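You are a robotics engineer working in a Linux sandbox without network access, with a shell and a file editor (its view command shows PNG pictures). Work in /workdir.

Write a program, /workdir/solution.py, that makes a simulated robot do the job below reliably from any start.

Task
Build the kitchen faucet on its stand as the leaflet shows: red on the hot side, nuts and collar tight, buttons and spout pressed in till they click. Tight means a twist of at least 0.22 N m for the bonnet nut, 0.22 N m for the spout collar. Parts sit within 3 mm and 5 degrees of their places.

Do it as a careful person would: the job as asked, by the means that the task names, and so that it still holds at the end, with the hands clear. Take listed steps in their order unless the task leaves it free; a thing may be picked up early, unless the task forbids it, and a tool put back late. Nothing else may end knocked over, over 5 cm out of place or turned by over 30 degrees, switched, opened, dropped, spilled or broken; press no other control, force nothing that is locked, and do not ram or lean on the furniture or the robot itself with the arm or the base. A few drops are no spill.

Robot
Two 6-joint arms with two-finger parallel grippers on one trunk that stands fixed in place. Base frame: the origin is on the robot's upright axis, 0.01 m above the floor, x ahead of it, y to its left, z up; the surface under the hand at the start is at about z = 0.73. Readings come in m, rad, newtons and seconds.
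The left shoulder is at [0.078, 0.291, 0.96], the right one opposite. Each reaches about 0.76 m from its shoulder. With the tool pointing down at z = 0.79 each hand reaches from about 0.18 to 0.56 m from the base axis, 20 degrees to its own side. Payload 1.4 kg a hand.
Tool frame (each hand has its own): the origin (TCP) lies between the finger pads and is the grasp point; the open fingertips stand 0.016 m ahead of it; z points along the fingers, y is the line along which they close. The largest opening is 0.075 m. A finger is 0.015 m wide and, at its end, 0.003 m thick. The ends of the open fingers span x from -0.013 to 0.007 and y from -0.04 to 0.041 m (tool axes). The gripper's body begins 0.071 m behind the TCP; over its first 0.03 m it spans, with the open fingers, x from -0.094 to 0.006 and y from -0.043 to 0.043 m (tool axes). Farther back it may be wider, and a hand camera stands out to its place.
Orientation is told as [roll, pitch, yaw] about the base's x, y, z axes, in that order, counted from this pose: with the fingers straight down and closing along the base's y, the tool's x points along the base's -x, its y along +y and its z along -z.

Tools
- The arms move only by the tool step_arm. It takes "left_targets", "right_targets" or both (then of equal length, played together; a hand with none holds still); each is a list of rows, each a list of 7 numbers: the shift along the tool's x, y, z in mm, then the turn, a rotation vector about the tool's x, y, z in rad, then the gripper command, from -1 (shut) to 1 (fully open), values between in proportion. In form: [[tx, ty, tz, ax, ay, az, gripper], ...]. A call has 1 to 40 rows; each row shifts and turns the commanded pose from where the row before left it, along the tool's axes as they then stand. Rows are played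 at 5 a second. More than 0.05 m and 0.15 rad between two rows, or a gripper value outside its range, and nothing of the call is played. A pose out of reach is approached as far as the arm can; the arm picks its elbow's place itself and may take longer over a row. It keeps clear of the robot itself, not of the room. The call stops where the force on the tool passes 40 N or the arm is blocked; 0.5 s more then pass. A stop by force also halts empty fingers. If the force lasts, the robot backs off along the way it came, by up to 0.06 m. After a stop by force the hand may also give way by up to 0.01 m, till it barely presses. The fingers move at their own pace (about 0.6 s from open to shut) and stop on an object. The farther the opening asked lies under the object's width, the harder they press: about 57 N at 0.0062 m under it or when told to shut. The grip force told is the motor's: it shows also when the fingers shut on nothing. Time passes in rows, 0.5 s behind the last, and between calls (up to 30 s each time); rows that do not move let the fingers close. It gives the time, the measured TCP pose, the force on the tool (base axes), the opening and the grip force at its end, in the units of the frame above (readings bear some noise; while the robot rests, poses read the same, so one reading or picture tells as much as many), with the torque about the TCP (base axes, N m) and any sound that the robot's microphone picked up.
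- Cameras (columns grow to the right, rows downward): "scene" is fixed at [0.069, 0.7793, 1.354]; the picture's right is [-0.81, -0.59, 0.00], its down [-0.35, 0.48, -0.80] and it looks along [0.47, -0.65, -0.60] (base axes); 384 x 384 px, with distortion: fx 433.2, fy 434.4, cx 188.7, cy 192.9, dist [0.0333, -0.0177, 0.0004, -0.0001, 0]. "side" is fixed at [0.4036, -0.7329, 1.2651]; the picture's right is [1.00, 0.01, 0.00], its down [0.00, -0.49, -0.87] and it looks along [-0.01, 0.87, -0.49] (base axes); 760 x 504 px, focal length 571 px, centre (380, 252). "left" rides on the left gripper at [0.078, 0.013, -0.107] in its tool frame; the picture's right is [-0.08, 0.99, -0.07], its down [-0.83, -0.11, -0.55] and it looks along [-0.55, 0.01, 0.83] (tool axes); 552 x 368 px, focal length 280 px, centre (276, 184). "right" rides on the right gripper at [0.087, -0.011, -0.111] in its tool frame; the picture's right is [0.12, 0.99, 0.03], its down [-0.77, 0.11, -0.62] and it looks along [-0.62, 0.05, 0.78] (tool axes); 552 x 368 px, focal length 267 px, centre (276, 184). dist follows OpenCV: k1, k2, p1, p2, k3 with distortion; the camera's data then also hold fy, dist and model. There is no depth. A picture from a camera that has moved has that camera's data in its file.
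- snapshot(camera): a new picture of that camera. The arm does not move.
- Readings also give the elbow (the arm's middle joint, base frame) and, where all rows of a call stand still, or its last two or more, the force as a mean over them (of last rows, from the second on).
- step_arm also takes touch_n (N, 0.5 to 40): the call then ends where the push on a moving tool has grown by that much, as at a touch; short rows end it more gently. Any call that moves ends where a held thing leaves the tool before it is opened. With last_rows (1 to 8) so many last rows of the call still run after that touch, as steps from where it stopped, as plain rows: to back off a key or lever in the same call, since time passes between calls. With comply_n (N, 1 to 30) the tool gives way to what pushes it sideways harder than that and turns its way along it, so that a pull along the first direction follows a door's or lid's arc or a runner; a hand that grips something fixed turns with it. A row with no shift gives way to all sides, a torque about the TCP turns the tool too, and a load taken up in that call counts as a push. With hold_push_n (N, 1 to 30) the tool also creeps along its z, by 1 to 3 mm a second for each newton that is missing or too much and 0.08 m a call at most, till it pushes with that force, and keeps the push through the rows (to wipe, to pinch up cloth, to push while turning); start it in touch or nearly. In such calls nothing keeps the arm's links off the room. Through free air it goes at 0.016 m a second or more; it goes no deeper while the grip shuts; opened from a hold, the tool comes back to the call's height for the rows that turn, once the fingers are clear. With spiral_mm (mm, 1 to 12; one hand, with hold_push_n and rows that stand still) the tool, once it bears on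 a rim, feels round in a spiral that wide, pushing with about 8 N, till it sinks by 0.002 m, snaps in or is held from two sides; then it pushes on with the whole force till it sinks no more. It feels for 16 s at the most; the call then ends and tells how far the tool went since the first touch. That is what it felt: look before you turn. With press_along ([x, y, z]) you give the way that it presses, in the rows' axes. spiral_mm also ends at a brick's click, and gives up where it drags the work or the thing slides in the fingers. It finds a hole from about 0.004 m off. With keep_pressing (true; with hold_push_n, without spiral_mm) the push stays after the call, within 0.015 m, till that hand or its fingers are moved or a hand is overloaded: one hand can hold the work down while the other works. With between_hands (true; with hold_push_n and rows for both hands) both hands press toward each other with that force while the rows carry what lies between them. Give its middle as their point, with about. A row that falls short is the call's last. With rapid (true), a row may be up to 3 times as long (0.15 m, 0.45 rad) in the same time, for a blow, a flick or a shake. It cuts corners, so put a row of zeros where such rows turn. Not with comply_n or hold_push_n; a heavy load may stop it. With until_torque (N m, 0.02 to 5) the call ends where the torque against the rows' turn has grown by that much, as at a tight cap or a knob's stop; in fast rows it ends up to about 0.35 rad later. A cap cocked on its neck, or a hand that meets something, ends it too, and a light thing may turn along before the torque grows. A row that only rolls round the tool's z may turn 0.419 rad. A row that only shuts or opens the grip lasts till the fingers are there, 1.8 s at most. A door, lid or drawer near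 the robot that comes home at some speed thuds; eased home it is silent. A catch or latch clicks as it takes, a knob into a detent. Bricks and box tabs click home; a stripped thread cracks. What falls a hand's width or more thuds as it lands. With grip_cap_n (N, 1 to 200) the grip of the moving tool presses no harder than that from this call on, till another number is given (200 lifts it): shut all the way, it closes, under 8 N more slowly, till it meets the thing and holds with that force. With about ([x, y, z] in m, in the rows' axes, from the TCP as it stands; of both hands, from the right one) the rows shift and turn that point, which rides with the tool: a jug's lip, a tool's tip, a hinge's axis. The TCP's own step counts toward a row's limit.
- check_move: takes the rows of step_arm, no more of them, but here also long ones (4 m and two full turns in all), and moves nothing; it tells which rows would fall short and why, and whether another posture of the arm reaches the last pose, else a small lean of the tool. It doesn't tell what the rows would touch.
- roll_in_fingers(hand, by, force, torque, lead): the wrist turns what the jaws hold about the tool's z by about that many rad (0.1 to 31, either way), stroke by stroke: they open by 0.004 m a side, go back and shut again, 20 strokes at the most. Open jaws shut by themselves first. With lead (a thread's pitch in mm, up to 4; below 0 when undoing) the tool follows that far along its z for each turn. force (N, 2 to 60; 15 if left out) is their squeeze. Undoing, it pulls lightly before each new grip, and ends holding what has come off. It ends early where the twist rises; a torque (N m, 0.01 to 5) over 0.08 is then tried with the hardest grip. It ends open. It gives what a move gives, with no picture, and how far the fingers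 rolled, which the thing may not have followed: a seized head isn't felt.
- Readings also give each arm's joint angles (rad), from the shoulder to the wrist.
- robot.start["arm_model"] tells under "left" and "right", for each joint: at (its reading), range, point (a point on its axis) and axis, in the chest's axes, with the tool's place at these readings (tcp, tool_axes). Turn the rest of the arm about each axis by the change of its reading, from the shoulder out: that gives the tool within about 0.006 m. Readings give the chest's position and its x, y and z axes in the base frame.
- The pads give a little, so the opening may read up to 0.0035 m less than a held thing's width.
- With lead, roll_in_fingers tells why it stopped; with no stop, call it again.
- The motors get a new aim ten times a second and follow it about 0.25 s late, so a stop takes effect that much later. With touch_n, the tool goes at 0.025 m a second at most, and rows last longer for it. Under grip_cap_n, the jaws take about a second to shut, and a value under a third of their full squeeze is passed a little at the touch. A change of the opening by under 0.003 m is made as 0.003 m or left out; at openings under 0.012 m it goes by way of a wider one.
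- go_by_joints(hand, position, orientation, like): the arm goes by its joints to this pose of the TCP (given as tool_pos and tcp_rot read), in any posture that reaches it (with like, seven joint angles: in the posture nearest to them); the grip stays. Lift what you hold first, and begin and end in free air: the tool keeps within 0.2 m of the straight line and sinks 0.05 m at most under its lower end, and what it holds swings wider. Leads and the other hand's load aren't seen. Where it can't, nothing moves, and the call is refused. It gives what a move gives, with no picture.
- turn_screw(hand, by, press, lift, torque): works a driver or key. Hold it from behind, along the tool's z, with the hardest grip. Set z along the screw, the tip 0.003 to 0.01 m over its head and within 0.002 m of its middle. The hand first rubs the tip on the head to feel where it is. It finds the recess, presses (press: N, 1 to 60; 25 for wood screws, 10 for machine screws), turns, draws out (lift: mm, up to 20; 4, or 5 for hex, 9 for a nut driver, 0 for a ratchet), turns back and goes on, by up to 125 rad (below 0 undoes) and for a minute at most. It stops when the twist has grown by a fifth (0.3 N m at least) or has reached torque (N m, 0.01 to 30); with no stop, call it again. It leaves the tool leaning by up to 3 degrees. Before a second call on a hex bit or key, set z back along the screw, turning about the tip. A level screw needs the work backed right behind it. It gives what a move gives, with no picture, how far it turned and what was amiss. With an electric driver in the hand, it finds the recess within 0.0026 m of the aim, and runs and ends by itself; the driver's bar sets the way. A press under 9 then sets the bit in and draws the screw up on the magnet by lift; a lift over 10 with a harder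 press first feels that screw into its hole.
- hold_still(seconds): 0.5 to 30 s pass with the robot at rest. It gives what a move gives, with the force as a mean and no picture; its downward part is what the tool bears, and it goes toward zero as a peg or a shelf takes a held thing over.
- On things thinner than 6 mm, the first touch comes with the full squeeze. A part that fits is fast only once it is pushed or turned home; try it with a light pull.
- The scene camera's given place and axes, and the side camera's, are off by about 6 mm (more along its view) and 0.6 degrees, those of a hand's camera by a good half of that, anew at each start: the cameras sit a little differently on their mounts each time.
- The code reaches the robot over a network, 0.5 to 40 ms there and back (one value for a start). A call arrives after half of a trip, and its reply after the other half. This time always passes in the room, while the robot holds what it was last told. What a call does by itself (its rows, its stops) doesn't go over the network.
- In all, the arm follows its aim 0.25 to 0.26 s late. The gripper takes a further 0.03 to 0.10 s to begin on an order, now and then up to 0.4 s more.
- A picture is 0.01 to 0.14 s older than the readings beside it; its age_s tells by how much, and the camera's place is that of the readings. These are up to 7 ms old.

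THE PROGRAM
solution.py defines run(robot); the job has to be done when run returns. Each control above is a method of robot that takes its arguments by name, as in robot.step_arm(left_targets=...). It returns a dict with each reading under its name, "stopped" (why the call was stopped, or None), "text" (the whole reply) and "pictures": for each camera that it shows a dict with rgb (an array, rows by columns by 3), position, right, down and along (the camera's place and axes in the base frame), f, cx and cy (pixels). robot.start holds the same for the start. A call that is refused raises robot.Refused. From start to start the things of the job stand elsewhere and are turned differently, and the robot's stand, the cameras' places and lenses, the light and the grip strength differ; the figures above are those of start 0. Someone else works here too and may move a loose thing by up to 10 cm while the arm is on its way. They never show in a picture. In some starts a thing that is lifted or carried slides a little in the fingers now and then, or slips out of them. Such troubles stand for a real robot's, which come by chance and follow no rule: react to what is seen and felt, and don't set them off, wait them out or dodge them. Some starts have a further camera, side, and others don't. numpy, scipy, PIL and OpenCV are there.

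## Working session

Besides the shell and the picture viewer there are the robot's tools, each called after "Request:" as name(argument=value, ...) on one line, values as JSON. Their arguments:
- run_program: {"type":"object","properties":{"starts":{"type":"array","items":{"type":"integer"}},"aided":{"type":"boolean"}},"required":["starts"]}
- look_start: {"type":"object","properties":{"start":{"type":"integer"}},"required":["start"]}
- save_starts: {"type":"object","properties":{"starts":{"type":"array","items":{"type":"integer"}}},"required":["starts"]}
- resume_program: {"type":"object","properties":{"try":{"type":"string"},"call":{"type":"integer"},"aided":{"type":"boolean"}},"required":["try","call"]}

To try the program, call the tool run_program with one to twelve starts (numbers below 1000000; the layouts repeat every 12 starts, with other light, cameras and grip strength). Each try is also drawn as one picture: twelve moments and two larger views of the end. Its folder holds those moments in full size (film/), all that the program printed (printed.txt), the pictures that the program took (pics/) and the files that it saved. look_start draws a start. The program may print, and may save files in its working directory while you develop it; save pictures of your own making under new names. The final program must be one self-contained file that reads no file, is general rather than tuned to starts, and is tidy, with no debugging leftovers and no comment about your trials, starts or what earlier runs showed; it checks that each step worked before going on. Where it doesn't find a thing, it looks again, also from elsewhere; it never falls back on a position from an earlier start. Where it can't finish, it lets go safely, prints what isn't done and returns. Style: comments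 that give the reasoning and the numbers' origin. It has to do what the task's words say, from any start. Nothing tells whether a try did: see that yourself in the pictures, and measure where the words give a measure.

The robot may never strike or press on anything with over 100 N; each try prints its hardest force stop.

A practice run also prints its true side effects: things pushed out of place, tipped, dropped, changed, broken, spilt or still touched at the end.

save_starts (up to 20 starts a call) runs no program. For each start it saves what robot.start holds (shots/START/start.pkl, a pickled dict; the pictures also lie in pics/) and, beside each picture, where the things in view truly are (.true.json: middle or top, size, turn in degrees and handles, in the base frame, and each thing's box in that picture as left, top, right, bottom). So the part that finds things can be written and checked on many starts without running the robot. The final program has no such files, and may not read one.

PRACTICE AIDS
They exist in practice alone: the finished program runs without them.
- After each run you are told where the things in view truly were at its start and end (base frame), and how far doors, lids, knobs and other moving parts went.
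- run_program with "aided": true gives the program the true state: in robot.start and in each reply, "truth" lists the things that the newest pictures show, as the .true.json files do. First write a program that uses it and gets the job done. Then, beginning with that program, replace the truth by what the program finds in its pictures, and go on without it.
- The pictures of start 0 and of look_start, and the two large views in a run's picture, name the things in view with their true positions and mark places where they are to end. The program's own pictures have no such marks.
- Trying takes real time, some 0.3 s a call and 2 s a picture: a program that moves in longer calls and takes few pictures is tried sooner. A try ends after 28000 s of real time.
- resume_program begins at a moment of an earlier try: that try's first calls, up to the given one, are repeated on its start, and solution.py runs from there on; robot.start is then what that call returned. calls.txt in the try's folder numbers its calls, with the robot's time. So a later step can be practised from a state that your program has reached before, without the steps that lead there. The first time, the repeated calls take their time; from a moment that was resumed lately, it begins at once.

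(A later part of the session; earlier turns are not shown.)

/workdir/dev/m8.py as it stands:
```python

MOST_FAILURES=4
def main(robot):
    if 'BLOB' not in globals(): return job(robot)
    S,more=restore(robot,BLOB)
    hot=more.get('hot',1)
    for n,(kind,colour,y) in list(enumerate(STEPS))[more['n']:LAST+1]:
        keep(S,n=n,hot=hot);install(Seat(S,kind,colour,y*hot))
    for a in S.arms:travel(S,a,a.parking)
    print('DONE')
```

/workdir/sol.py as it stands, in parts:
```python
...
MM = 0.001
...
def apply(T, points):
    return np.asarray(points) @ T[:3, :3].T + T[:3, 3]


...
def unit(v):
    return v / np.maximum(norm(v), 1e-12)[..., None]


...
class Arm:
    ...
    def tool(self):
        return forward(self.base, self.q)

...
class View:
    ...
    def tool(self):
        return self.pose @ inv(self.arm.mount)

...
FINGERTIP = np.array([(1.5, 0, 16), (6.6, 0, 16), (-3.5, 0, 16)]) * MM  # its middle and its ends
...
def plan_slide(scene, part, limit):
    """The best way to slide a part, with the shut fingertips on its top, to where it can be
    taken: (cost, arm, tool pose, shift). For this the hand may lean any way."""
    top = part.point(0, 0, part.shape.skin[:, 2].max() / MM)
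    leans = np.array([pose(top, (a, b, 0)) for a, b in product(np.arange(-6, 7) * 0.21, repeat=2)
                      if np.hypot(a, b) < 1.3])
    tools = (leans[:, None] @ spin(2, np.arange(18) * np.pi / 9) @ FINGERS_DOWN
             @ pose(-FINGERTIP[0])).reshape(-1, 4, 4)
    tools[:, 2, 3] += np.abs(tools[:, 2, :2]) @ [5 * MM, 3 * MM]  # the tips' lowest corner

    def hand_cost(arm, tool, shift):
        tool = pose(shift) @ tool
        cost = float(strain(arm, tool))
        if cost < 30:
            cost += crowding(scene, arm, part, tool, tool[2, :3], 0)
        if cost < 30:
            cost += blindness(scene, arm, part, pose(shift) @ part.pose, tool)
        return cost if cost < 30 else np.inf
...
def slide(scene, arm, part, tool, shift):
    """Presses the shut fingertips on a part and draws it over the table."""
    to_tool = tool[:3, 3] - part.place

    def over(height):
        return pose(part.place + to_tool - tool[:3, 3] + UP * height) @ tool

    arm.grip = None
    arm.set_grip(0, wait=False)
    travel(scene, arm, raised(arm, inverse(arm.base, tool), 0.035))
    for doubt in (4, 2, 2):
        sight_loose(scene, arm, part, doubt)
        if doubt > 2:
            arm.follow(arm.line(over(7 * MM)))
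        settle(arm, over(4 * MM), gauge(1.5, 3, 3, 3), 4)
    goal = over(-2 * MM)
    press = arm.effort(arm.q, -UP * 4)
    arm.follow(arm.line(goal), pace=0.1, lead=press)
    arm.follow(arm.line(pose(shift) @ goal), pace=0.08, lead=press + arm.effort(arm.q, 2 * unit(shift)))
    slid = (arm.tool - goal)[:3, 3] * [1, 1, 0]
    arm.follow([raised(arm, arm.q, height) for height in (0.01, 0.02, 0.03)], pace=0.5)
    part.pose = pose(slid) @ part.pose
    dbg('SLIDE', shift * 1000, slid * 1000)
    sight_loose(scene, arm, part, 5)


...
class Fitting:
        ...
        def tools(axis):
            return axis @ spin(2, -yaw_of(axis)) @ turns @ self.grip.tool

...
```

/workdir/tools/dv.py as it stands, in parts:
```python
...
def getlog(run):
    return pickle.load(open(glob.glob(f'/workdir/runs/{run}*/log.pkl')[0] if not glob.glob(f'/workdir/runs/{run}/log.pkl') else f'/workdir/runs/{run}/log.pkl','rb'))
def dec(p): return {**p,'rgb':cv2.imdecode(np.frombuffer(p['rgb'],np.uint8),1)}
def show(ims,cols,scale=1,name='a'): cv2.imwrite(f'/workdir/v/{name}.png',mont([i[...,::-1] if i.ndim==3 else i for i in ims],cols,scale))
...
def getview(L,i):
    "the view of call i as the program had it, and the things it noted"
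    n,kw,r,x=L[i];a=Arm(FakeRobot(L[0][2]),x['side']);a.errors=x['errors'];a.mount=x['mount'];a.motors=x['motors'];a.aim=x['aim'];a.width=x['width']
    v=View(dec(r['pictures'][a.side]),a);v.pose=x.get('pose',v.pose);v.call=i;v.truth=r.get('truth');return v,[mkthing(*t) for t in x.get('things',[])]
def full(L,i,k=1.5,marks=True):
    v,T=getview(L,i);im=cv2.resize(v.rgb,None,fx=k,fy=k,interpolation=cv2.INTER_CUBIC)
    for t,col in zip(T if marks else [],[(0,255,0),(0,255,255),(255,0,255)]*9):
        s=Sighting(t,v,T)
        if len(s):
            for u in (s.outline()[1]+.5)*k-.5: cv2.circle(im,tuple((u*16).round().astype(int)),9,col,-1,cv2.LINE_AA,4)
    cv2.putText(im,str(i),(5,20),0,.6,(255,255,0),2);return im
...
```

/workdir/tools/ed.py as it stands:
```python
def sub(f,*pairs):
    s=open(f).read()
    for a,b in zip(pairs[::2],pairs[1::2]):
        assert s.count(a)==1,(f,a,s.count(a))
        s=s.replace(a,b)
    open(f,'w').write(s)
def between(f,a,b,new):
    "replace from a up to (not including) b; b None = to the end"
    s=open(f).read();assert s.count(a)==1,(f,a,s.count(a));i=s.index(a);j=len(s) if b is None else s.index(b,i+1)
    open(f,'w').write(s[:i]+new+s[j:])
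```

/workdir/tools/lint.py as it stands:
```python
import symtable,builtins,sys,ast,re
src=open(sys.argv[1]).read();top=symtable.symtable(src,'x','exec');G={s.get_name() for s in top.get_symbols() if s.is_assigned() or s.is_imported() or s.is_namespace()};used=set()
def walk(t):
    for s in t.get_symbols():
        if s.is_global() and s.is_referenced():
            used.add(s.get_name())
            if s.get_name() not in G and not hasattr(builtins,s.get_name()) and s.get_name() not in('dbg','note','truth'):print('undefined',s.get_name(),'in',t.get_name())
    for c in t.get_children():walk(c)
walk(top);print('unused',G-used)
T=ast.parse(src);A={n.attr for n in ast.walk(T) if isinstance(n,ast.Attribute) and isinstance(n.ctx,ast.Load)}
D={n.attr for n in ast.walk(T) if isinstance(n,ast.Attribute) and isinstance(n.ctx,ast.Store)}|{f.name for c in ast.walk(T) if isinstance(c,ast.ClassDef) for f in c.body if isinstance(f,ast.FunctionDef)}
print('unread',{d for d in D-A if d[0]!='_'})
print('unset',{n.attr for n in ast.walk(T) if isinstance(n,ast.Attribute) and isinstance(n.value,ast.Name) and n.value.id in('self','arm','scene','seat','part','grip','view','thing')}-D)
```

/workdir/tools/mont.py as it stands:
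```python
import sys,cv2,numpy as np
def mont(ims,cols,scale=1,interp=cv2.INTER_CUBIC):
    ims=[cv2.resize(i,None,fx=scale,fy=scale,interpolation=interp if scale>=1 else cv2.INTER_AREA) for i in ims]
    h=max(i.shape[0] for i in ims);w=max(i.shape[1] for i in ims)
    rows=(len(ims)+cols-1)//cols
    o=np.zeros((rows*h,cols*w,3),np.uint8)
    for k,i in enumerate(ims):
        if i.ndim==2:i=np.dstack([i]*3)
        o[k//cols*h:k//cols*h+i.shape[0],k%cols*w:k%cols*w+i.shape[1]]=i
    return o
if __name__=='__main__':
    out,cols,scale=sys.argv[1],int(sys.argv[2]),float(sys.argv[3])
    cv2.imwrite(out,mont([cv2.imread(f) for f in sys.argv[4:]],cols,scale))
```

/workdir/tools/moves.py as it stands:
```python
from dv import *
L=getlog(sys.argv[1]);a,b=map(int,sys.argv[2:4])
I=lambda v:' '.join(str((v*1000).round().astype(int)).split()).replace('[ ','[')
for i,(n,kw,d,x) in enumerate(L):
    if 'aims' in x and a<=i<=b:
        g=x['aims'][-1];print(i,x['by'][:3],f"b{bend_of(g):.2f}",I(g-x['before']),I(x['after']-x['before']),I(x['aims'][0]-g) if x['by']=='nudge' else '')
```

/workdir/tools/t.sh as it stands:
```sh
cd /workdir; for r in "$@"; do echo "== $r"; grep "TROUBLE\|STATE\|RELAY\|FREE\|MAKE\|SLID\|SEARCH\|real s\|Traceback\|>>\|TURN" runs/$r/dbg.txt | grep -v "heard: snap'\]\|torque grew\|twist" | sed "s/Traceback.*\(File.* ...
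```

```bash
cd /workdir && awk '$1>=742' runs/036_start56/dbg.txt | cut -c1-120 | head -6; ./py tools/moves.py 036_start56 717 724;./py tools/moves.py 036_start56 743 746; cat > /tmp/j.py <<'E'
from dv import *
L=getlog('036_start56')
for i in (721,725,742,746):
    print(i,[(t['name'],t['centre'],t['tilt']) for t in L[i][2]['truth'] if 'hot button' in t['name']])
for i in (720,722,723,724,741,743,744): print(i,L[i][2]['left_tool_pos'],L[i][2]['left_tcp_rot'],L[i][2]['left_width'])
show([full(L,i,1.3) for i in (721,725,742,746)],2)
E
./py /tmp/j.py; grep -h -A1 'SLIDE' runs/0[23]*/dbg.txt | grep -v '^--' | paste - - | cut -c1-150
```

```text
742 loose red button 0.78 [-0.6 -0.1 -0.1 0.3 0.3 -0.6]
745 SLIDE [-38.4 39.4 0. ] [-42.2 41.2 -0. ]
746 loose red button 0.14 [-9.4 3.1 0.3 0.9 -3.4 -0.1]
746 TROUBLE the red button is not where it was
749 SEARCH [('button', 'red')] [140.6 509.8]
749 travel left ((0, 1), (1, 8), (8, 8)) 0 [26.1 30. ]
717 fol b2.01 [-5 83 3 -98 -1 14] [4 99 2 -99 2 7] 
718 nud b2.01 [-6 0 0 -10 -12 2] [2 0 -2 -9 -5 0] [-11 0 0 -20 -20 20]
719 nud b2.01 [-14 0 0 0 -4 2] [-7 0 2 0 -4 0] [-13 0 0 0 -22 0]
722 fol b2.01 [2 28 3 -67 39 5] [13 20 -2 -16 -8 -2] 
723 fol b1.83 [142 91 -176 48 124 -132] [138 101 -178 95 99 -136] 
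724 fol b1.82 [-4 -89 -10 105 -5 1] [-1 -67 -28 106 -5 3] 
743 fol b2.00 [-5 26 -1 -55 44 12] [2 23 -17 6 7 -1] 
744 fol b1.81 [144 87 -167 37 114 -125] [143 103 -175 89 87 -130] 
745 fol b1.80 [-3 -88 -10 104 -5 1] [0 -65 -21 99 -3 2] 
721 [('hot button', [0.188, 0.464, 0.75], 0)]
725 [('hot button', [0.187, 0.468, 0.75], 0)]
742 [('hot button', [0.187, 0.468, 0.75], 0)]
746 [('hot button', [0.181, 0.478, 0.755], 80)]
671 SLIDE [0. 15. 0.] [0. 5. 0.]	672 loose red button 0.64 [0.6 -4.5 0. -0.8 0.1 0.9]
914 SLIDE [13. -7.5 0. ] [12.5 -6.3 0. ]	915 loose red button 0.72 [-6. -1.2 -1.7 -3.1 -1.4 0.2]
857 SLIDE [22.9 -26.5 0. ] [29.1 -25.9 0. ]	858 loose red button 0.51 [-1.1 1.2 1.3 -5.1 1.6 0.2]
578 SLIDE [-29.6 74.3 0. ] [-28.4 72.1 -0. ]	579 loose bell 0.66 [-3.4 -1.9 -0.7 -1.6 3.1 -1.1]
724 SLIDE [-38.4 39.4 0. ] [-41.6 40.5 -0. ]	725 loose red button 0.08 [-6.3 4.6 0.2 1. -3.1 -0.2]
745 SLIDE [-38.4 39.4 0. ] [-42.2 41.2 -0. ]	746 loose red button 0.14 [-9.4 3.1 0.3 0.9 -3.4 -0.1]
772 SLIDE [32. 44.7 0. ] [34.9 52.4 0. ]	773 loose red button 0.69 [-3.3 -4.3 -0.6 -1. -2.8 -3. ]
14 SLIDE [22.9 -26.5 0. ] [26.8 -25.9 0. ]	15 loose red button 0.52 [0.1 1. -0.5 -5. 1.8 -0.1]Traceback (most recent call last):
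  File "/tmp/j.py", line 5, in <module>
    for i in (720,722,723,724,741,743,744): print(i,L[i][2]['left_tool_pos'],L[i][2]['left_tcp_rot'],L[i][2]['left_width'])
                                                    ~~~~~~~^^^^^^^^^^^^^^^^^
KeyError: 'left_tool_pos'
```

View /workdir/v/a.png

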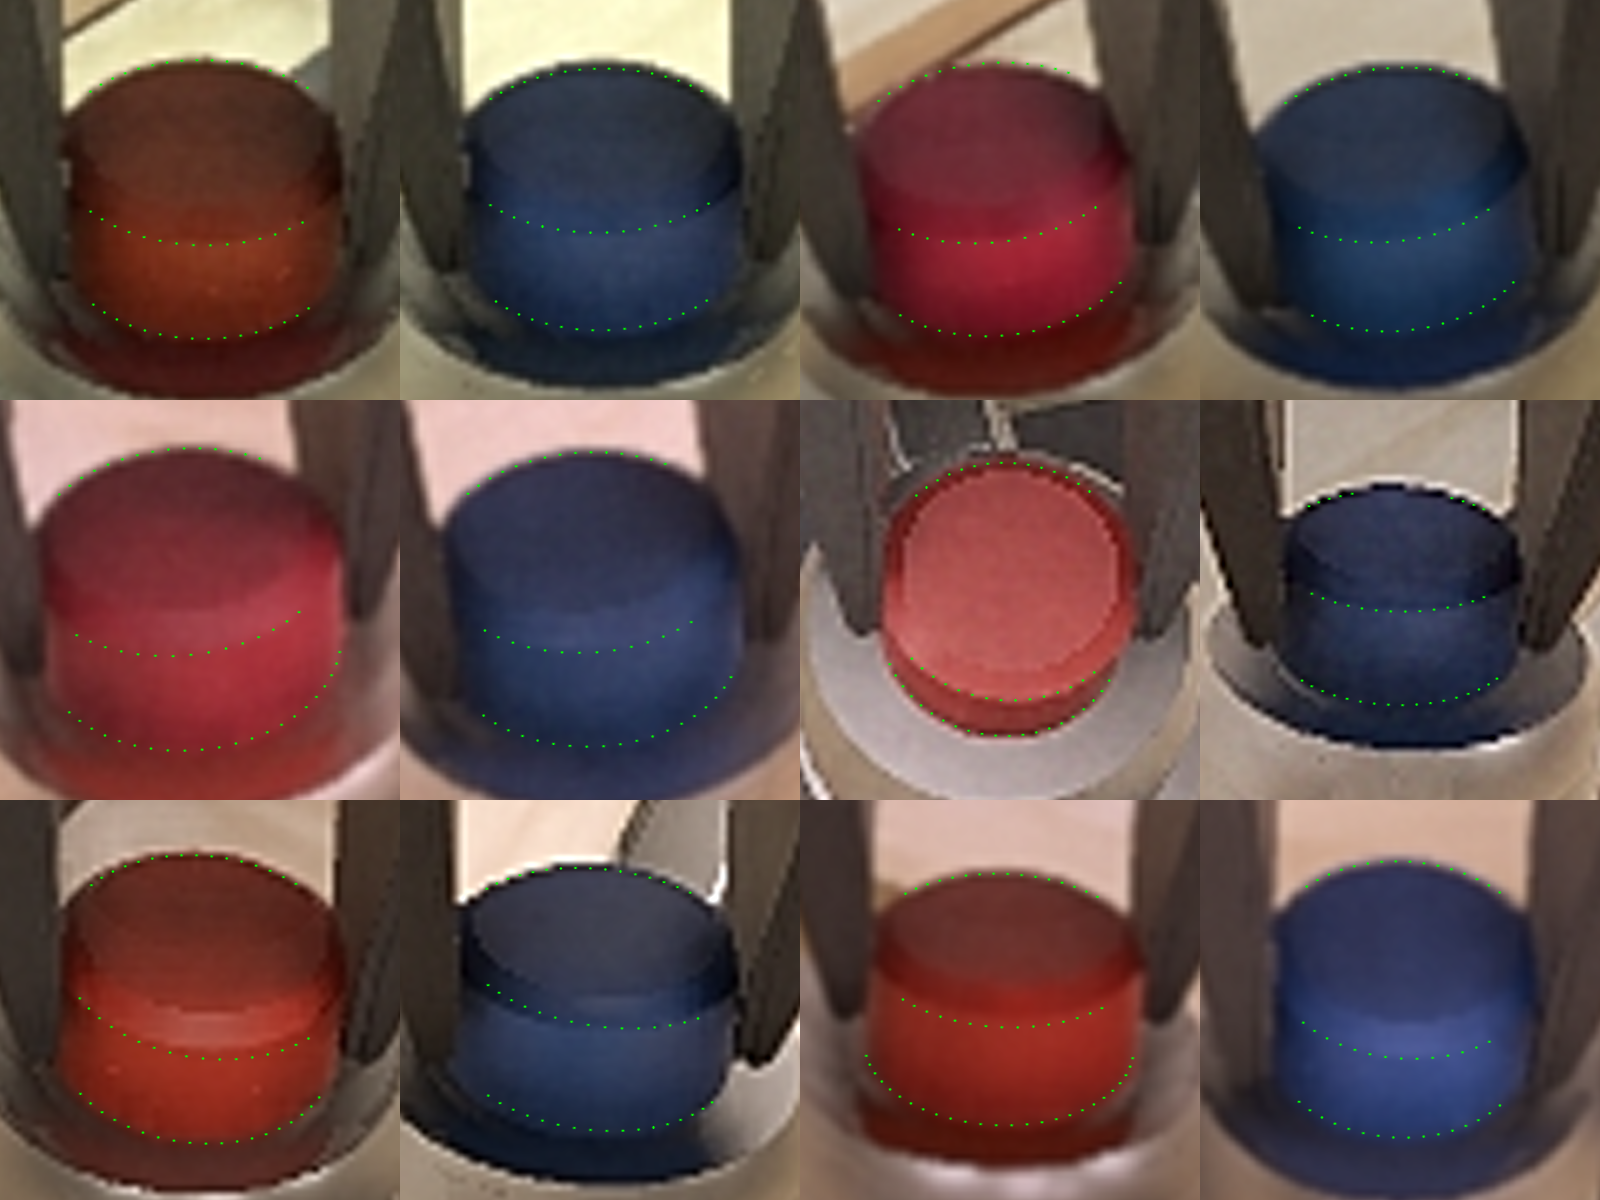

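```bash
cd /workdir && cat > /tmp/j.py <<'E'
from dv import *
L=getlog('036_start56')
for i in (719,722,723,724,741,743,744): print(i,L[i][2].get('left_tool_pos'),L[i][2].get('left_tcp_rot'),L[i][2].get('left_width'))
for i in (721,742):
    v,T=getview(L,i);print((apply(v.tool,FINGERTIP)-T[0].place)*1000, v.tool[:3,:3].round(2)*100)
show([full(L,i,1.3) for i in (721,725,742,746)],2)
E
./py /tmp/j.py
```

```text
719 [0.1771, 0.4808, 0.7773] [0.152, 0.417, 2.466] 0.0
722 [0.1761, 0.4826, 0.7732] [0.15, 0.426, 2.48] 0.0
723 [0.1318, 0.5247, 0.7651] [0.162, 0.377, 2.466] 0.0
724 [0.1329, 0.5255, 0.7921] [0.173, 0.387, 2.471] 0.0
741 [0.1756, 0.4848, 0.7767] [0.142, 0.42, 2.466] 0.0
743 [0.174, 0.4864, 0.7732] [0.157, 0.421, 2.471] 0.0
744 [0.13, 0.5278, 0.7652] [0.165, 0.38, 2.468] 0.0
[[ 0.7 -0.8 16. ]
 [ 4.4 -3.6 18.1]
 [-2.9  2.  13.9]] [[ 72. -66.  21.]
 [-55. -73. -41.]
 [ 42.  18. -89.]]
[[ 0.5  0.1 14.6]
 [ 4.1 -2.8 16.8]
 [-3.1  2.8 12.5]] [[ 72. -66.  22.]
 [-55. -73. -40.]
 [ 43.  17. -89.]]
```

View /workdir/v/a.png

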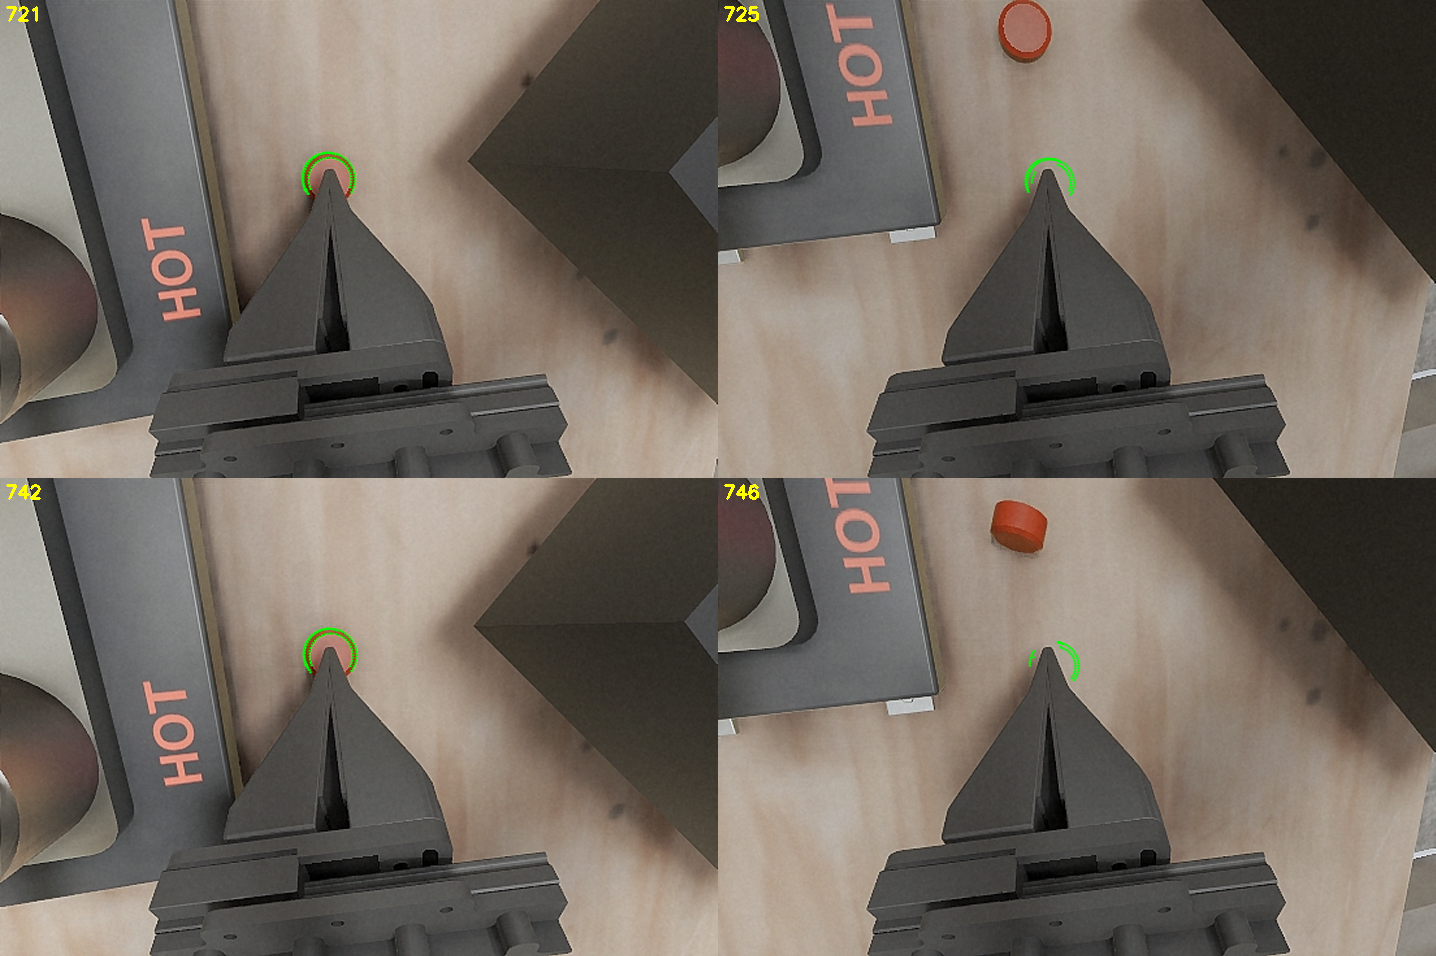

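```bash
cd /workdir && cat > /tmp/e.py <<'E'
from ed import *
sub('src/70_plan.py','''    tools[:, 2, 3] += np.abs(tools[:, 2, :2]) @ [5 * MM, 3 * MM]  # the tips' lowest corner
''','''    corners = np.clip(tools[:, 2:3, :2] / 0.1, -1, 1) * [5 * MM, 3 * MM]  # the tips' lowest one
    tools[:, :3, 3] += (tools[:, :3, :2] * corners).sum(axis=2)
''')
sub('src/80_hand.py','''    """Presses the shut fingertips on a part and draws it over the table."""
    to_tool = tool[:3, 3] - part.place
''','''    """Presses the shut fingertips on a part and draws it over the table. They go a little
    behind its middle, or it would tip over its leading edge."""
    to_tool = tool[:3, 3] - part.place - 3.5 * MM * unit(shift)
''')
E
PYTHONPATH=tools python3 /tmp/e.py; tools/build.sh dev/m8.py; python3 tools/lint.py sol.py | tail -3
```

```text
unused {'run'}
unread set()
unset set()
```

Request:
run_program(starts=[60,62,63,67,71], aided=true)

```text
start 60: the program ran to its end; ended at 1357 s after 493 calls; force stops 0; side effects: none; picture: runs/038_start60/film.png
truly, at the start (base frame, m): deck plate middle [0.59, 0.141, 0.748], turned -79.0 degrees; hot cartridge middle [0.317, 0.412, 0.761], turned 73.0 degrees; trim bell middle [0.548, -0.077, 0.747], turned -118.0 degrees; faucet lever middle [0.342, 0.079, 0.738], turned 149.0 degrees; cold cartridge middle [0.525, 0.473, 0.761], turned -48.0 degrees; trim bell middle [0.397, -0.263, 0.747], turned 13.0 degrees; faucet lever middle [0.37, -0.053, 0.738], turned 108.0 degrees; bonnet nut middle [0.229, 0.372, 0.739], turned -168.0 degrees; hot button middle [0.532, 0.294, 0.736], turned -15.0 degrees; bonnet nut middle [0.386, 0.131, 0.739], turned -21.0 degrees; cold button middle [0.486, 0.432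, 0.736], turned -110.0 degrees; spout collar middle [0.408, 0.361, 0.743], turned -81.0 degrees; gooseneck spout middle [0.637, -0.205, 0.821], turned -173.0 degrees
truly, at the end (base frame, m): deck plate middle [0.596, 0.145, 0.748], turned -82.0 degrees; hot cartridge middle [0.317, 0.412, 0.761], turned 73.0 degrees; trim bell middle [0.548, -0.077, 0.747], turned -118.0 degrees; faucet lever middle [0.342, 0.079, 0.738], turned 149.0 degrees; cold cartridge middle [0.525, 0.473, 0.761], turned -48.0 degrees; trim bell middle [0.397, -0.263, 0.747], turned 13.0 degrees; faucet lever middle [0.37, -0.053, 0.738], turned 108.0 degrees; bonnet nut middle [0.229, 0.372, 0.739], turned -168.0 degrees; hot button middle [0.532, 0.294, 0.736], turned -15.0 degrees; bonnet nut middle [0.386, 0.131, 0.739], turned -21.0 degrees; cold button middle [0.486, 0.432, 0.736], turned -110.0 degrees; spout collar middle [0.408, 0.361, 0.743], turned -81.0 degrees; gooseneck spout middle [0.637, -0.205, 0.821], turned -173.0 degrees
Stopped, since the plate is not to be found. Not fitted: plate, red cartridge, blue cartridge, nut, nut, collar, bell, bell, lever, lever, red button, blue button, spout.

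start 62: the program ran to its end; ended at 1595 s after 826 calls; force stops 0; side effects: none; picture: runs/038_start62/film.png
truly, at the start (base frame, m): deck plate middle [0.565, 0.183, 0.757], turned -97.0 degrees; hot cartridge middle [0.387, 0.553, 0.768], turned 133.0 degrees; trim bell middle [0.497, -0.162, 0.755], turned -3.0 degrees; faucet lever middle [0.333, 0.168, 0.747], turned -34.0 degrees; cold cartridge middle [0.475, 0.51, 0.768], turned -83.0 degrees; trim bell middle [0.464, -0.018, 0.755], turned -14.0 degrees; faucet lever middle [0.723, -0.144, 0.747], turned -44.0 degrees; bonnet nut middle [0.227, 0.193, 0.748], turned 27.0 degrees; hot button middle [0.5, 0.36, 0.745], turned 147.0 degrees; bonnet nut middle [0.405, 0.403, 0.748], turned -30.0 degrees; cold button middle [0.581, 0.462, 0.745], turned -129.0 degrees; spout collar middle [0.304, 0.454, 0.752], turned 69.0 degrees; gooseneck spout middle [0.594, -0.168, 0.826], turned -175.0 degrees
truly, at the end (base frame, m): deck plate middle [0.447, 0.188, 0.785], turned 96.0 degrees; hot cartridge middle [0.438, 0.284, 0.814], turned 94.0 degrees; trim bell middle [0.455, 0.092, 0.806], turned 35.0 degrees; faucet lever middle [0.436, 0.308, 0.829], turned 94.0 degrees; cold cartridge middle [0.455, 0.093, 0.814], turned -85.0 degrees; trim bell middle [0.439, 0.284, 0.806], turned 127.0 degrees; faucet lever middle [0.723, -0.144, 0.747], turned -44.0 degrees; bonnet nut middle [0.455, 0.093, 0.804], turned 58.0 degrees; hot button middle [0.5, 0.36, 0.745], turned 147.0 degrees; bonnet nut middle [0.438, 0.284, 0.804], turned -153.0 degrees; cold button middle [0.581, 0.462, 0.745], turned -129.0 degrees; spout collar middle [0.447, 0.189, 0.803], turned -59.0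 degrees; gooseneck spout middle [0.551, -0.198, 0.825], turned -114.0 degrees
Stopped, since the lever is not where it was. Not fitted: lever, red button, blue button, spout.

start 63: the program ran to its end; ended at 2022 s after 1233 calls; force stops 0; side effects: fct button cold is still touched; picture: runs/038_start63/film.png
truly, at the start (base frame, m): deck plate middle [0.531, 0.289, 0.752], turned -90.0 degrees; hot cartridge middle [0.607, 0.372, 0.765], turned 170.0 degrees; trim bell middle [0.672, 0.034, 0.751], turned 127.0 degrees; faucet lever middle [0.314, 0.079, 0.742], turned -91.0 degrees; cold cartridge middle [0.431, 0.639, 0.765], turned 96.0 degrees; trim bell middle [0.441, -0.047, 0.751], turned 40.0 degrees; faucet lever middle [0.415, 0.039, 0.742], turned 138.0 degrees; bonnet nut middle [0.343, 0.565, 0.743], turned 118.0 degrees; hot button middle [0.369, 0.495, 0.74], turned -111.0 degrees; bonnet nut middle [0.286, 0.497, 0.743], turned 91.0 degrees; cold button middle [0.461, 0.381, 0.74], turned 54.0 degrees; spout collar middle [0.513, 0.659, 0.747], turned -130.0 degrees; gooseneck spout middle [0.581, -0.045, 0.826], turned -170.0 degrees
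truly, at the end (base frame, m): deck plate middle [0.403, 0.293, 0.782], turned -80.0 degrees; hot cartridge middle [0.386, 0.394, 0.813], turned 99.0 degrees; trim bell middle [0.386, 0.395, 0.805], turned -177.0 degrees; faucet lever middle [0.382, 0.419, 0.83], turned 99.0 degrees; cold cartridge middle [0.422, 0.194, 0.813], turned 100.0 degrees; trim bell middle [0.423, 0.194, 0.805], turned 99.0 degrees; faucet lever middle [0.426, 0.169, 0.83], turned -80.0 degrees; bonnet nut middle [0.387, 0.394, 0.802], turned 83.0 degrees; hot button middle [0.386, 0.394, 0.844], turned -114.0 degrees; bonnet nut middle [0.422, 0.194, 0.802], turned 11.0 degrees; cold button middle [0.216, 0.502, 1.024], turned 103.0 degrees; spout collar middle [0.404, 0.294, 0.801], turned 169.0 degrees; gooseneck spout middle [0.581, -0.045, 0.826], turned -170.0 degrees
Stopped, since stopped in row 1 (left hand): the arm was blocked (hand on something outside); the commanded pose is now the measured one. Not fitted: blue button, spout.

start 67: the program ran to its end; ended at 1707 s after 954 calls; force stops 0; side effects: none; picture: runs/038_start67/film.png
truly, at the start (base frame, m): deck plate middle [0.642, 0.163, 0.748], turned -106.0 degrees; hot cartridge middle [0.305, 0.312, 0.761], turned 32.0 degrees; trim bell middle [0.403, -0.267, 0.747], turned -63.0 degrees; faucet lever middle [0.484, -0.065, 0.738], turned -160.0 degrees; cold cartridge middle [0.417, 0.324, 0.761], turned -42.0 degrees; trim bell middle [0.713, -0.057, 0.747], turned -67.0 degrees; faucet lever middle [0.427, 0.136, 0.738], turned -99.0 degrees; bonnet nut middle [0.507, 0.425, 0.739], turned 148.0 degrees; hot button middle [0.537, 0.506, 0.736], turned 69.0 degrees; bonnet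 nut middle [0.408, 0.391, 0.739], turned -39.0 degrees; cold button middle [0.677, 0.365, 0.736], turned 146.0 degrees; spout collar middle [0.362, 0.2, 0.743], turned 5.0 degrees; gooseneck spout middle [0.603, -0.183, 0.821], turned 176.0 degrees
truly, at the end (base frame, m): deck plate middle [0.515, 0.188, 0.778], turned -95.0 degrees; hot cartridge middle [0.522, 0.29, 0.809], turned 84.0 degrees; trim bell middle [0.507, 0.089, 0.801], turned 9.0 degrees; faucet lever middle [0.506, 0.063, 0.826], turned -94.0 degrees; cold cartridge middle [0.508, 0.089, 0.809], turned -95.0 degrees; trim bell middle [0.522, 0.29, 0.801], turned 37.0 degrees; faucet lever middle [0.525, 0.316, 0.826], turned 84.0 degrees; bonnet nut middle [0.522, 0.29, 0.798], turned -57.0 degrees; hot button middle [0.522, 0.29, 0.84], turned 5.0 degrees; bonnet nut middle [0.508, 0.088, 0.798], turned 89.0 degrees; cold button middle [0.508, 0.089, 0.84], turned 39.0 degrees; spout collar middle [0.515, 0.189, 0.797], turned 177.0 degrees; gooseneck spout middle [0.462, 0.193, 0.873], turned -94.0 degrees
The faucet is built.

start 71: the program ran to its end; ended at 1789 s after 990 calls; force stops 2, the hardest at 52 N; side effects: none; picture: runs/038_start71/film.png
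truly, at the start (base frame, m): deck plate middle [0.593, 0.295, 0.751], turned -97.0 degrees; hot cartridge middle [0.532, 0.381, 0.763], turned -81.0 degrees; trim bell middle [0.356, -0.093, 0.75], turned -153.0 degrees; faucet lever middle [0.356, -0.002, 0.741], turned -149.0 degrees; cold cartridge middle [0.304, 0.286, 0.763], turned -144.0 degrees; trim bell middle [0.481, -0.211, 0.75], turned -178.0 degrees; faucet lever middle [0.605, 0.091, 0.741], turned -147.0 degrees; bonnet nut middle [0.467, 0.632, 0.742], turned 49.0 degrees; hot button middle [0.354, 0.387, 0.739], turned 9.0 degrees; bonnet nut middle [0.483, 0.546, 0.742], turned 44.0 degrees; cold button middle [0.635, 0.53, 0.739], turned 125.0 degrees; spout collar middle [0.431, 0.487, 0.746], turned -3.0 degrees; gooseneck spout middle [0.61, -0.094, 0.822], turned -176.0 degrees
truly, at the end (base frame, m): deck plate middle [0.467, 0.264, 0.78], turned -86.0 degrees; hot cartridge middle [0.461, 0.361, 0.809], turned -87.0 degrees; trim bell middle [0.46, 0.361, 0.802], turned -103.0 degrees; faucet lever middle [0.477, 0.141, 0.826], turned -87.0 degrees; cold cartridge middle [0.475, 0.165, 0.809], turned -88.0 degrees; trim bell middle [0.475, 0.166, 0.802], turned -73.0 degrees; faucet lever middle [0.46, 0.385, 0.826], turned 93.0 degrees; hot button middle [0.461, 0.361, 0.84], turned -32.0 degrees; bonnet nut middle [0.476, 0.165, 0.799], turned -8.0 degrees; cold button middle [0.475, 0.165, 0.84], turned 22.0 degrees; spout collar middle [0.468, 0.263, 0.798], turned -100.0 degrees; gooseneck spout middle [0.417, 0.26, 0.872], turned -86.0 degrees
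The faucet is built.
```

```bash
cd /workdir; W=170 tools/t.sh 038_start60 038_start62 038_start63 038_start67 038_start71
```

```text
== 038_start60
65 SEARCH [('strip', None), ('plate', None), ('cartridge', 'red'), ('cartridge', 'blue'), ('nut', None), ('collar', None), ('lever', None), ('button', 'red'), ('button', 
74 SEARCH [('strip', None), ('plate', None), ('cartridge', 'red'), ('cartridge', 'blue'), ('nut', None), ('collar', None), ('lever', None), ('button', 'red'), ('button', 
84 SEARCH [('strip', None), ('plate', None), ('cartridge', 'red'), ('cartridge', 'blue'), ('nut', None), ('collar', None), ('lever', None), ('button', 'red'), ('button', 
93 SEARCH [('strip', None), ('plate', None), ('cartridge', 'red'), ('cartridge', 'blue'), ('nut', None), ('collar', None), ('lever', None), ('button', 'red'), ('button', 
103 SEARCH [('strip', None), ('plate', None), ('cartridge', 'red'), ('cartridge', 'blue'), ('nut', None), ('collar', None), ('lever', None), ('button', 'red'), ('button',
117 SEARCH [('strip', None), ('plate', None), ('cartridge', 'red'), ('cartridge', 'blue'), ('nut', None), ('collar', None), ('lever', None), ('button', 'red'), ('button',
130 #0 130 SEARCH [('plate', None), ('cartridge', 'red'), ('cartridge', 'blue'), ('nut', None), ('collar', None), ('lever', None), ('button', 'red'), ('button', 'blue')] [400. 0
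140 SEARCH [('plate', None), ('cartridge', 'red'), ('cartridge', 'blue'), ('nut', None), ('collar', None), ('lever', None), ('button', 'red'), ('button', 'blue')] [396.6 
150 SEARCH [('plate', None), ('cartridge', 'blue'), ('nut', None), ('collar', None), ('lever', None), ('button', 'red'), ('button', 'blue')] [540. 160.]
159 SEARCH [('plate', None), ('cartridge', 'blue'), ('nut', None), ('collar', None), ('lever', None), ('button', 'red'), ('button', 'blue')] [540.4 492.5]
168 SEARCH [('plate', None), ('cartridge', 'blue'), ('nut', None), ('collar', None), ('lever', None), ('button', 'red'), ('button', 'blue')] [544.5 302.3]
178 SEARCH [('plate', None), ('cartridge', 'blue'), ('nut', None), ('collar', None), ('lever', None), ('button', 'red'), ('button', 'blue')] [500. 60.]
188 SEARCH [('plate', None), ('cartridge', 'blue'), ('nut', None), ('collar', None), ('lever', None), ('button', 'red'), ('button', 'blue')] [260. 320.]
197 SEARCH [('plate', None), ('cartridge', 'blue'), ('nut', None), ('collar', None), ('lever', None), ('button', 'red'), ('button', 'blue')] [560. -80.]
210 TROUBLE the plate is not to be found
213 SEARCH [('plate', None), ('cartridge', 'blue'), ('nut', None), ('collar', None), ('lever', None), ('button', 'red'), ('button', 'blue')] [400. 0.]
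227 SEARCH [('cartridge', 'blue'), ('nut', None), ('collar', None), ('button', 'red'), ('button', 'blue')] [420. 180.]
239 SEARCH [('cartridge', 'blue'), ('nut', None), ('collar', None), ('button', 'red'), ('button', 'blue')] [580. 160.]
249 SEARCH [('nut', None), ('collar', None), ('button', 'blue')] [640. 20.]
263 SEARCH [('nut', None), ('collar', None), ('button', 'blue')] [520. 280.]
275 SEARCH [('nut', None), ('collar', None), ('button', 'blue')] [480. 80.]
285 SEARCH [('nut', None), ('collar', None), ('button', 'blue')] [640. -80.]
298 SEARCH [('nut', None), ('collar', None), ('button', 'blue')] [620. 100.]
309 RELAY [481. 195.7] left 20 5.1 8.4
339 TROUBLE the hand does not get to the plate
342 RELAY [481. 195.7] left 25 5.7 8.4
359 TROUBLE the plate is not where it was
362 SEARCH [('plate', None), ('nut', None), ('collar', None), ('button', 'blue')] [624.6 49. ]
375 SEARCH [('plate', None), ('nut', None), ('collar', None), ('button', 'blue')] [484.6 189. ]
387 SEARCH [('plate', None), ('nut', None), ('collar', None), ('button', 'blue')] [444.6 9. ]
396 SEARCH [('plate', None), ('nut', None), ('collar', None), ('button', 'blue')] [395.2 133.9]
406 SEARCH [('plate', None), ('nut', None), ('collar', None), ('button', 'blue')] [520. 280.]
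415 SEARCH [('plate', None), ('nut', None), ('collar', None), ('button', 'blue')] [500. 160.]
424 SEARCH [('plate', None), ('nut', None), ('collar', None), ('button', 'blue')] [560. -80.]
438 SEARCH [('plate', None), ('nut', None), ('collar', None), ('button', 'blue')] [240. 380.]
450 SEARCH [('plate', None), ('nut', None), ('collar', None), ('button', 'blue')] [240. -60.]
460 SEARCH [('plate', None), ('nut', None), ('collar', None), ('button', 'blue')] [440. 220.]
470 SEARCH [('plate', None), ('nut', None), ('collar', None), ('button', 'blue')] [760. 380.]
486 TROUBLE the plate is not to be found
493 real s 976
== 038_start62
65 #0 101 #1 133 #2 167 #3 267 #4 486 #5 585 #6 630 #7 671 #8 716 #9 716 MAKE WAY 3.3 right 60 45.0
745 RELAY [396. -72.] right 50 1.6 0.6
749 TROUBLE the lever is not where it was
752 SEARCH [('lever', None)] [699.3 -131. ]
769 RELAY [396. -72.] right 50 2.2 0.5
772 TROUBLE the lever is not where it was
775 SEARCH [('lever', None)] [700.1 -132. ]
792 RELAY [396. -72.] right 45 5.8 0.5
795 TROUBLE the lever is not where it was
798 SEARCH [('lever', None)] [699.9 -132.3]
815 RELAY [396. -72.] right 50 6.7 0.6
819 TROUBLE the lever is not where it was
826 real s 1390
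== 038_start63
65 #0 103 #1 152 SLID 0.48 0.58 [1.4 0.1 -1. 6.9 -40.1 -9.6]
166 SLID 0.43 0.55 [1.1 0.3 0.1 9.2 -42.2 41.5]
180 SLID 0.50 0.58 [2.4 0.7 -0.7 11.2 -49.1 20.2]
192 #2 253 #3 352 #4 443 #5 554 #6 554 RELAY [348. 584.] left 55 0.9 0.3
607 #7 616 TROUBLE the bell is not where it was
619 SEARCH [('bell', None)] [440. -49.7]
664 #8 702 #9 739 #10 771 #11 785 SLID 0.38 0.59 [1.3 2.8 6.2 539.6 -197.1 -5.7]
848 SLID 0.64 0.74 [-0.2 -0.7 -0.5 -73.3 25.3 9.4]
931 >> ['stopped in row 8 (left hand): the arm was blocked (hand on something outside); the commanded pose is now the measured one']
933 TROUBLE the blue button does not go home
940 SLID 0.67 0.74 [0.2 0. -3.1 71.6 -26.6 21.6]
1052 >> ['stopped in row 1 (left hand): the arm was blocked (hand on something outside); the commanded pose is now the measured one']
1052 TROUBLE stopped in row 1 (left hand): the arm was blocked (hand on something outside); the commanded pose is now the measured one
1110 TROUBLE the blue button does not go home
1228 >> ['stopped in row 1 (left hand): the arm was blocked (hand on something outside); the commanded pose is now the measured one']
1228 TROUBLE stopped in row 1 (left hand): the arm was blocked (hand on something outside); the commanded pose is now the measured one
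1233 real s 2243
== 038_start67
65 #0 65 RELAY [509.3 239.1] left 35 3.4 8.5
123 #1 156 SLID 0.48 0.54 [-0.9 0.2 2.6 -6.4 -29.9 31.6]
176 #2 213 #3 247 SLID 0.56 0.68 [0.5 -0.1 -0.3 9.5 -29.4 111.3]
311 #4 411 #5 514 #6 514 RELAY [316. 88.] right 55 1.9 0.5
583 #7 583 RELAY [348. -56.] right -5 0.0 0.9
652 #8 652 RELAY [316. 88.] left 50 3.2 0.7
719 #9 757 #10 804 #11 804 RELAY [348. 376.] left 35 2.9 4.3
854 #12 954 real s 1549
== 038_start71
65 #0 65 RELAY [458.5 307. ] left 25 3.1 8.7
142 #1 223 #2 280 #3 378 #4 482 #5 579 #6 611 #7 611 RELAY [300. 120.] right 10 0.0 0.5
664 #8 664 RELAY [300. 120.] left 40 0.4 0.2
723 #9 755 #10 781 #11 781 RELAY [412. 536.] left 40 0.2 3.3
831 #12 860 >> ['stopped in row 13 (right hand): the force on the tool passed its limit at 52 N (the readings are from after the stop); the commanded pose is now the measured one
860 TROUBLE stopped in row 13 (right hand): the force on the tool passed its limit at 52 N (the readings are from after the stop); the commanded pose is now the measured 
864 >> ['stopped in row 14 (right hand): the force on the tool passed its limit at 40 N (the readings are from after the stop); the commanded pose is now the measured one
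864 TROUBLE stopped in row 14 (right hand): the force on the tool passed its limit at 40 N (the readings are from after the stop); the commanded pose is now the measured 
867 SEARCH [('spout', None)] [581.9 -176.1]
939 SLID 0.38 0.49 [0.4 0.7 0.1 -24.6 5.9 8. ]
990 real s 1594
```

```bash
cd /workdir; head -22 runs/038_start60/dbg.txt | cut -c1-140; cat src/55_calib.py; cat > /tmp/j.py <<'E'
from dv import *
L=getlog('038_start60')
idx=[i for i,e in enumerate(L[:66]) if e[0]=='snapshot']
show([dec(L[i][2]['pictures'][L[i][1]['camera']])['rgb'] for i in idx[4:12:2]+idx[16:24:2]],4,0.7)
print([ (t['name'],t['foot_top_z'],t['size']) for t in L[0][2]['truth'] if 'plate' in t['name'] or 'collar' in t['name']])
E
./py /tmp/j.py
```

```text
65 stand [np.float64(0.35), np.float64(0.44), np.float64(0.45), np.float64(0.27), np.float64(0.36), np.float64(0.35)] 0.5366719163569549
65 found bell 1.92 [407.2 -262.3 733.8]
65 found spout 1.75 [657.7 -257.6 735.8]
65 found lever 1.33 [389.1 -76.6 733.2]
65 found bell 1.28 [558.2 -76.8 734.7]
65 SEARCH [('strip', None), ('plate', None), ('cartridge', 'red'), ('cartridge', 'blue'), ('nut', None), ('collar', None), ('lever', None), 
66 travel left ((0, 0), (0, 8), (8, 8)) 0 [30. 30.]
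69 travel left ((0, 0), (0, 8), (8, 8)) 0 [30. 30.]
72 travel left ((0, 0), (0, 8), (8, 8)) 0 [30. 30.]
74 SEARCH [('strip', None), ('plate', None), ('cartridge', 'red'), ('cartridge', 'blue'), ('nut', None), ('collar', None), ('lever', None), 
75 travel left ((0, 0), (0, 8), (8, 8)) 0 [30. 30.]
79 travel left ((0, 0), (0, 8), (8, 8)) 0 [30. 30.]
82 travel left ((0, 0), (0, 8), (8, 8)) 0 [30. 30.]
84 SEARCH [('strip', None), ('plate', None), ('cartridge', 'red'), ('cartridge', 'blue'), ('nut', None), ('collar', None), ('lever', None), 
85 travel left ((0, 0), (0, 8), (8, 8)) 0 [30. 30.]
88 travel left ((0, 0), (0, 8), (8, 8)) 0 [30. 30.]
91 travel left ((0, 0), (0, 8), (8, 8)) 0 [30. 30.]
93 SEARCH [('strip', None), ('plate', None), ('cartridge', 'red'), ('cartridge', 'blue'), ('nut', None), ('collar', None), ('lever', None), 
94 travel left ((0, 0), (0, 8), (8, 8)) 0 [30. 30.]
98 travel left ((0, 0), (0, 8), (8, 8)) 0 [30. 30.]
101 travel left ((0, 0), (0, 8), (8, 8)) 0 [30. 30.]
103 SEARCH [('strip', None), ('plate', None), ('cartridge', 'red'), ('cartridge', 'blue'), ('nut', None), ('collar', None), ('lever', None),
# ---------------------------------------------------------------------------------------------
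# Calibration: the readings are degrees off, the parts' clearances are half a millimetre
# ---------------------------------------------------------------------------------------------

ARM_DOUBT = np.array([10, 15, 15, 50, 50, 50, 8, 15, 12, 6, 4]) * 1e-3  # rad and m: Arm.errors
READING_DOUBT = np.array([1.5, 1.0, 1.0, 1.3, 1.3, 1.5]) * 1e-3   # rad, one coarse reading
TABLE = 0.735  # the table's height as the task gives it, to within about 0.01 m


def find_mount(arm, views):
    """Finds where the camera sits from the open fingers in its pictures."""
    fingers, seen = Thing("fingers", np.eye(4), 1.0), [copy(view) for view in views]
    for view in seen:
        view.pose, view.free = arm.mount, np.pad(np.ones_like(view.free)[2:-2, 2:-2], 2)
    K = carried(-arm.mount[:3, 3])
    if fit(fingers, seen, K @ spread(3, 4, 0.2, 0.2) @ K.T) < 0.4:
        raise Trouble(f"the {arm.side} camera does not show its fingers")
    arm.mount = inv(fingers.pose) @ arm.mount


def matched_rays(views, old=0):
    """Sight lines to the same spot from two views, not both among the first old ones:
    (view, ray, other view, ray) arrays."""
    pairs = []
    for i, j in combinations([k for k, view in enumerate(views) if view.marks], 2):
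        if j < old:
            continue
        (ray_a, mark_a, spot_a), (ray_b, mark_b, spot_b) = views[i].marks, views[j].marks
        # Six degrees of error in both views part the two spots by less than 0.12 m.
        near = cdist(spot_a, spot_b) < 0.12
        if near.any(axis=1).sum() < 30:
            continue
        unlike = np.where(near, 1 - mark_a @ mark_b.T, 0.3)
        best = unlike.argmin(axis=1)
        first, second = np.partition(unlike, 1, axis=1)[:, :2].T
        mutual = unlike.argmin(axis=0)[best] == np.arange(len(best))
        a = np.flatnonzero(mutual & (first < 0.6 * second) & (first < 0.1))
        if len(a) < 14:
            continue
        A, B = ray_a[a], ray_b[best[a]]
        agree = cv2.findHomography(A[:, :2] / A[:, 2:], B[:, :2] / B[:, 2:], cv2.RANSAC, 0.03)[1]
        if agree is not None and agree.sum() >= 12:
            keep = np.flatnonzero(agree)[:: 1 + int(agree.sum()) // 120]
            pairs.append((np.full(len(keep), i), A[keep], np.full(len(keep), j), B[keep]))
    if not pairs:
        raise Trouble("the pictures of the table have nothing in common")
    return [np.concatenate(column) for column in zip(*pairs)]


class Adjustment:
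    """Least squares over the joints' offsets, each view's own small error and further unknowns."""

    def __init__(self, arms, views, further=()):
        self.arms, self.views = arms, views
        self.starts = np.cumsum([0] + [len(each.errors) for each in arms + views])
        self.first = self.starts[-1]  # index of the first further unknown
        self.doubt = np.r_[np.tile(ARM_DOUBT, len(arms)), np.tile(READING_DOUBT, len(views)),
                           further]

    def link(self, k):
        """The shift and turn of the k-th view's camera with each unknown."""
        view, link = self.views[k], np.zeros((6, len(self.doubt)))
        arm, own = self.starts[[self.arms.index(view.arm), len(self.arms) + k]]
        link[:, arm:arm + 6] = link[:, own:own + 6] = jacobian(view.arm.base, view.q, view.eye)
        link[:, arm + 6:arm + 8] = carried(view.eye - view.arm.foot)[:, 3:5]
        link[:3, arm + 8:arm + 11] = np.eye(3)
        return link

    def step(self, H, g, settled=0):
        """Solves normal equations for all but the first settled unknowns and moves the cameras;
        returns the further unknowns' step."""
        so_far, step = np.zeros((2, len(g)))
        so_far[:self.first] = np.concatenate([each.errors for each in self.arms + self.views])
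        H, g = H + np.diag(self.doubt ** -2), g - so_far / self.doubt ** 2
        step[settled:] = np.linalg.solve(H[settled:, settled:], g[settled:])
        for each, change in zip(self.arms + self.views, np.split(step, self.starts[1:])):
            each.errors = each.errors + change
        for view in self.views:
            view.place_camera()
        return step[self.first:]

    def meeting(self, rays, allowed):
        """Normal equations that make matched sight lines meet, to within allowed pixels."""
        first, ray_a, second, ray_b = rays
        poses, allowed = np.array([view.pose for view in self.views]), allowed / self.views[0].f
        a = np.einsum("nij,nj->ni", poses[first, :3, :3], ray_a)
        b = np.einsum("nij,nj->ni", poses[second, :3, :3], ray_b)
        between = poses[second, :3, 3] - poses[first, :3, 3]
        length = norm(np.cross(between, a + b)) / 2
        miss = (between * np.cross(a, b)).sum(axis=1) / length
        weight = 1 / (1 + (miss / (2 * allowed)) ** 2) / (1.5 * allowed)
        slopes = np.c_[-np.cross(a, b), np.cross(a, np.cross(b, between)), np.cross(a, b),
                       np.cross(b, np.cross(between, a))] * (weight / length)[:, None]
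        at = np.c_[6 * first[:, None] + np.arange(6), 6 * second[:, None] + np.arange(6)]
        J = sparse.csr_matrix((slopes.ravel(), at.ravel(), np.arange(len(at) + 1) * 12),
                              shape=(len(at), 6 * len(poses)))
        link = np.vstack([self.link(k) for k in range(len(poses))])
        return link.T @ ((J.T @ J) @ link), -link.T @ (J.T @ (miss * weight))


def calibrate(arms, views, rays):
    """A first calibration, from the wood's grain and whatever else two views share."""
    adjustment = Adjustment(arms, views)
    for allowed in np.r_[np.geomspace(25, 0.7, 14), [0.7] * 3]:
        adjustment.step(*adjustment.meeting(rays, allowed))


def register(arms, old, new):
    """Makes new views agree with calibrated ones."""
    rays, adjustment = matched_rays(old + new, len(old)), Adjustment(arms, old + new)
    settled = adjustment.starts[len(arms) + len(old)]
    adjustment.doubt[settled:] *= 3
    for allowed in (8, 5, 3, 2, 1.3, 1, 0.7, 0.7):
        adjustment.step(*adjustment.meeting(rays, allowed), settled)


[('deck plate', [0.742, 0.754], [0.261, 0.058, 0.012]), ('spout collar', [0.73, 0.756], [0.042, 0.042, 0.026])]
```

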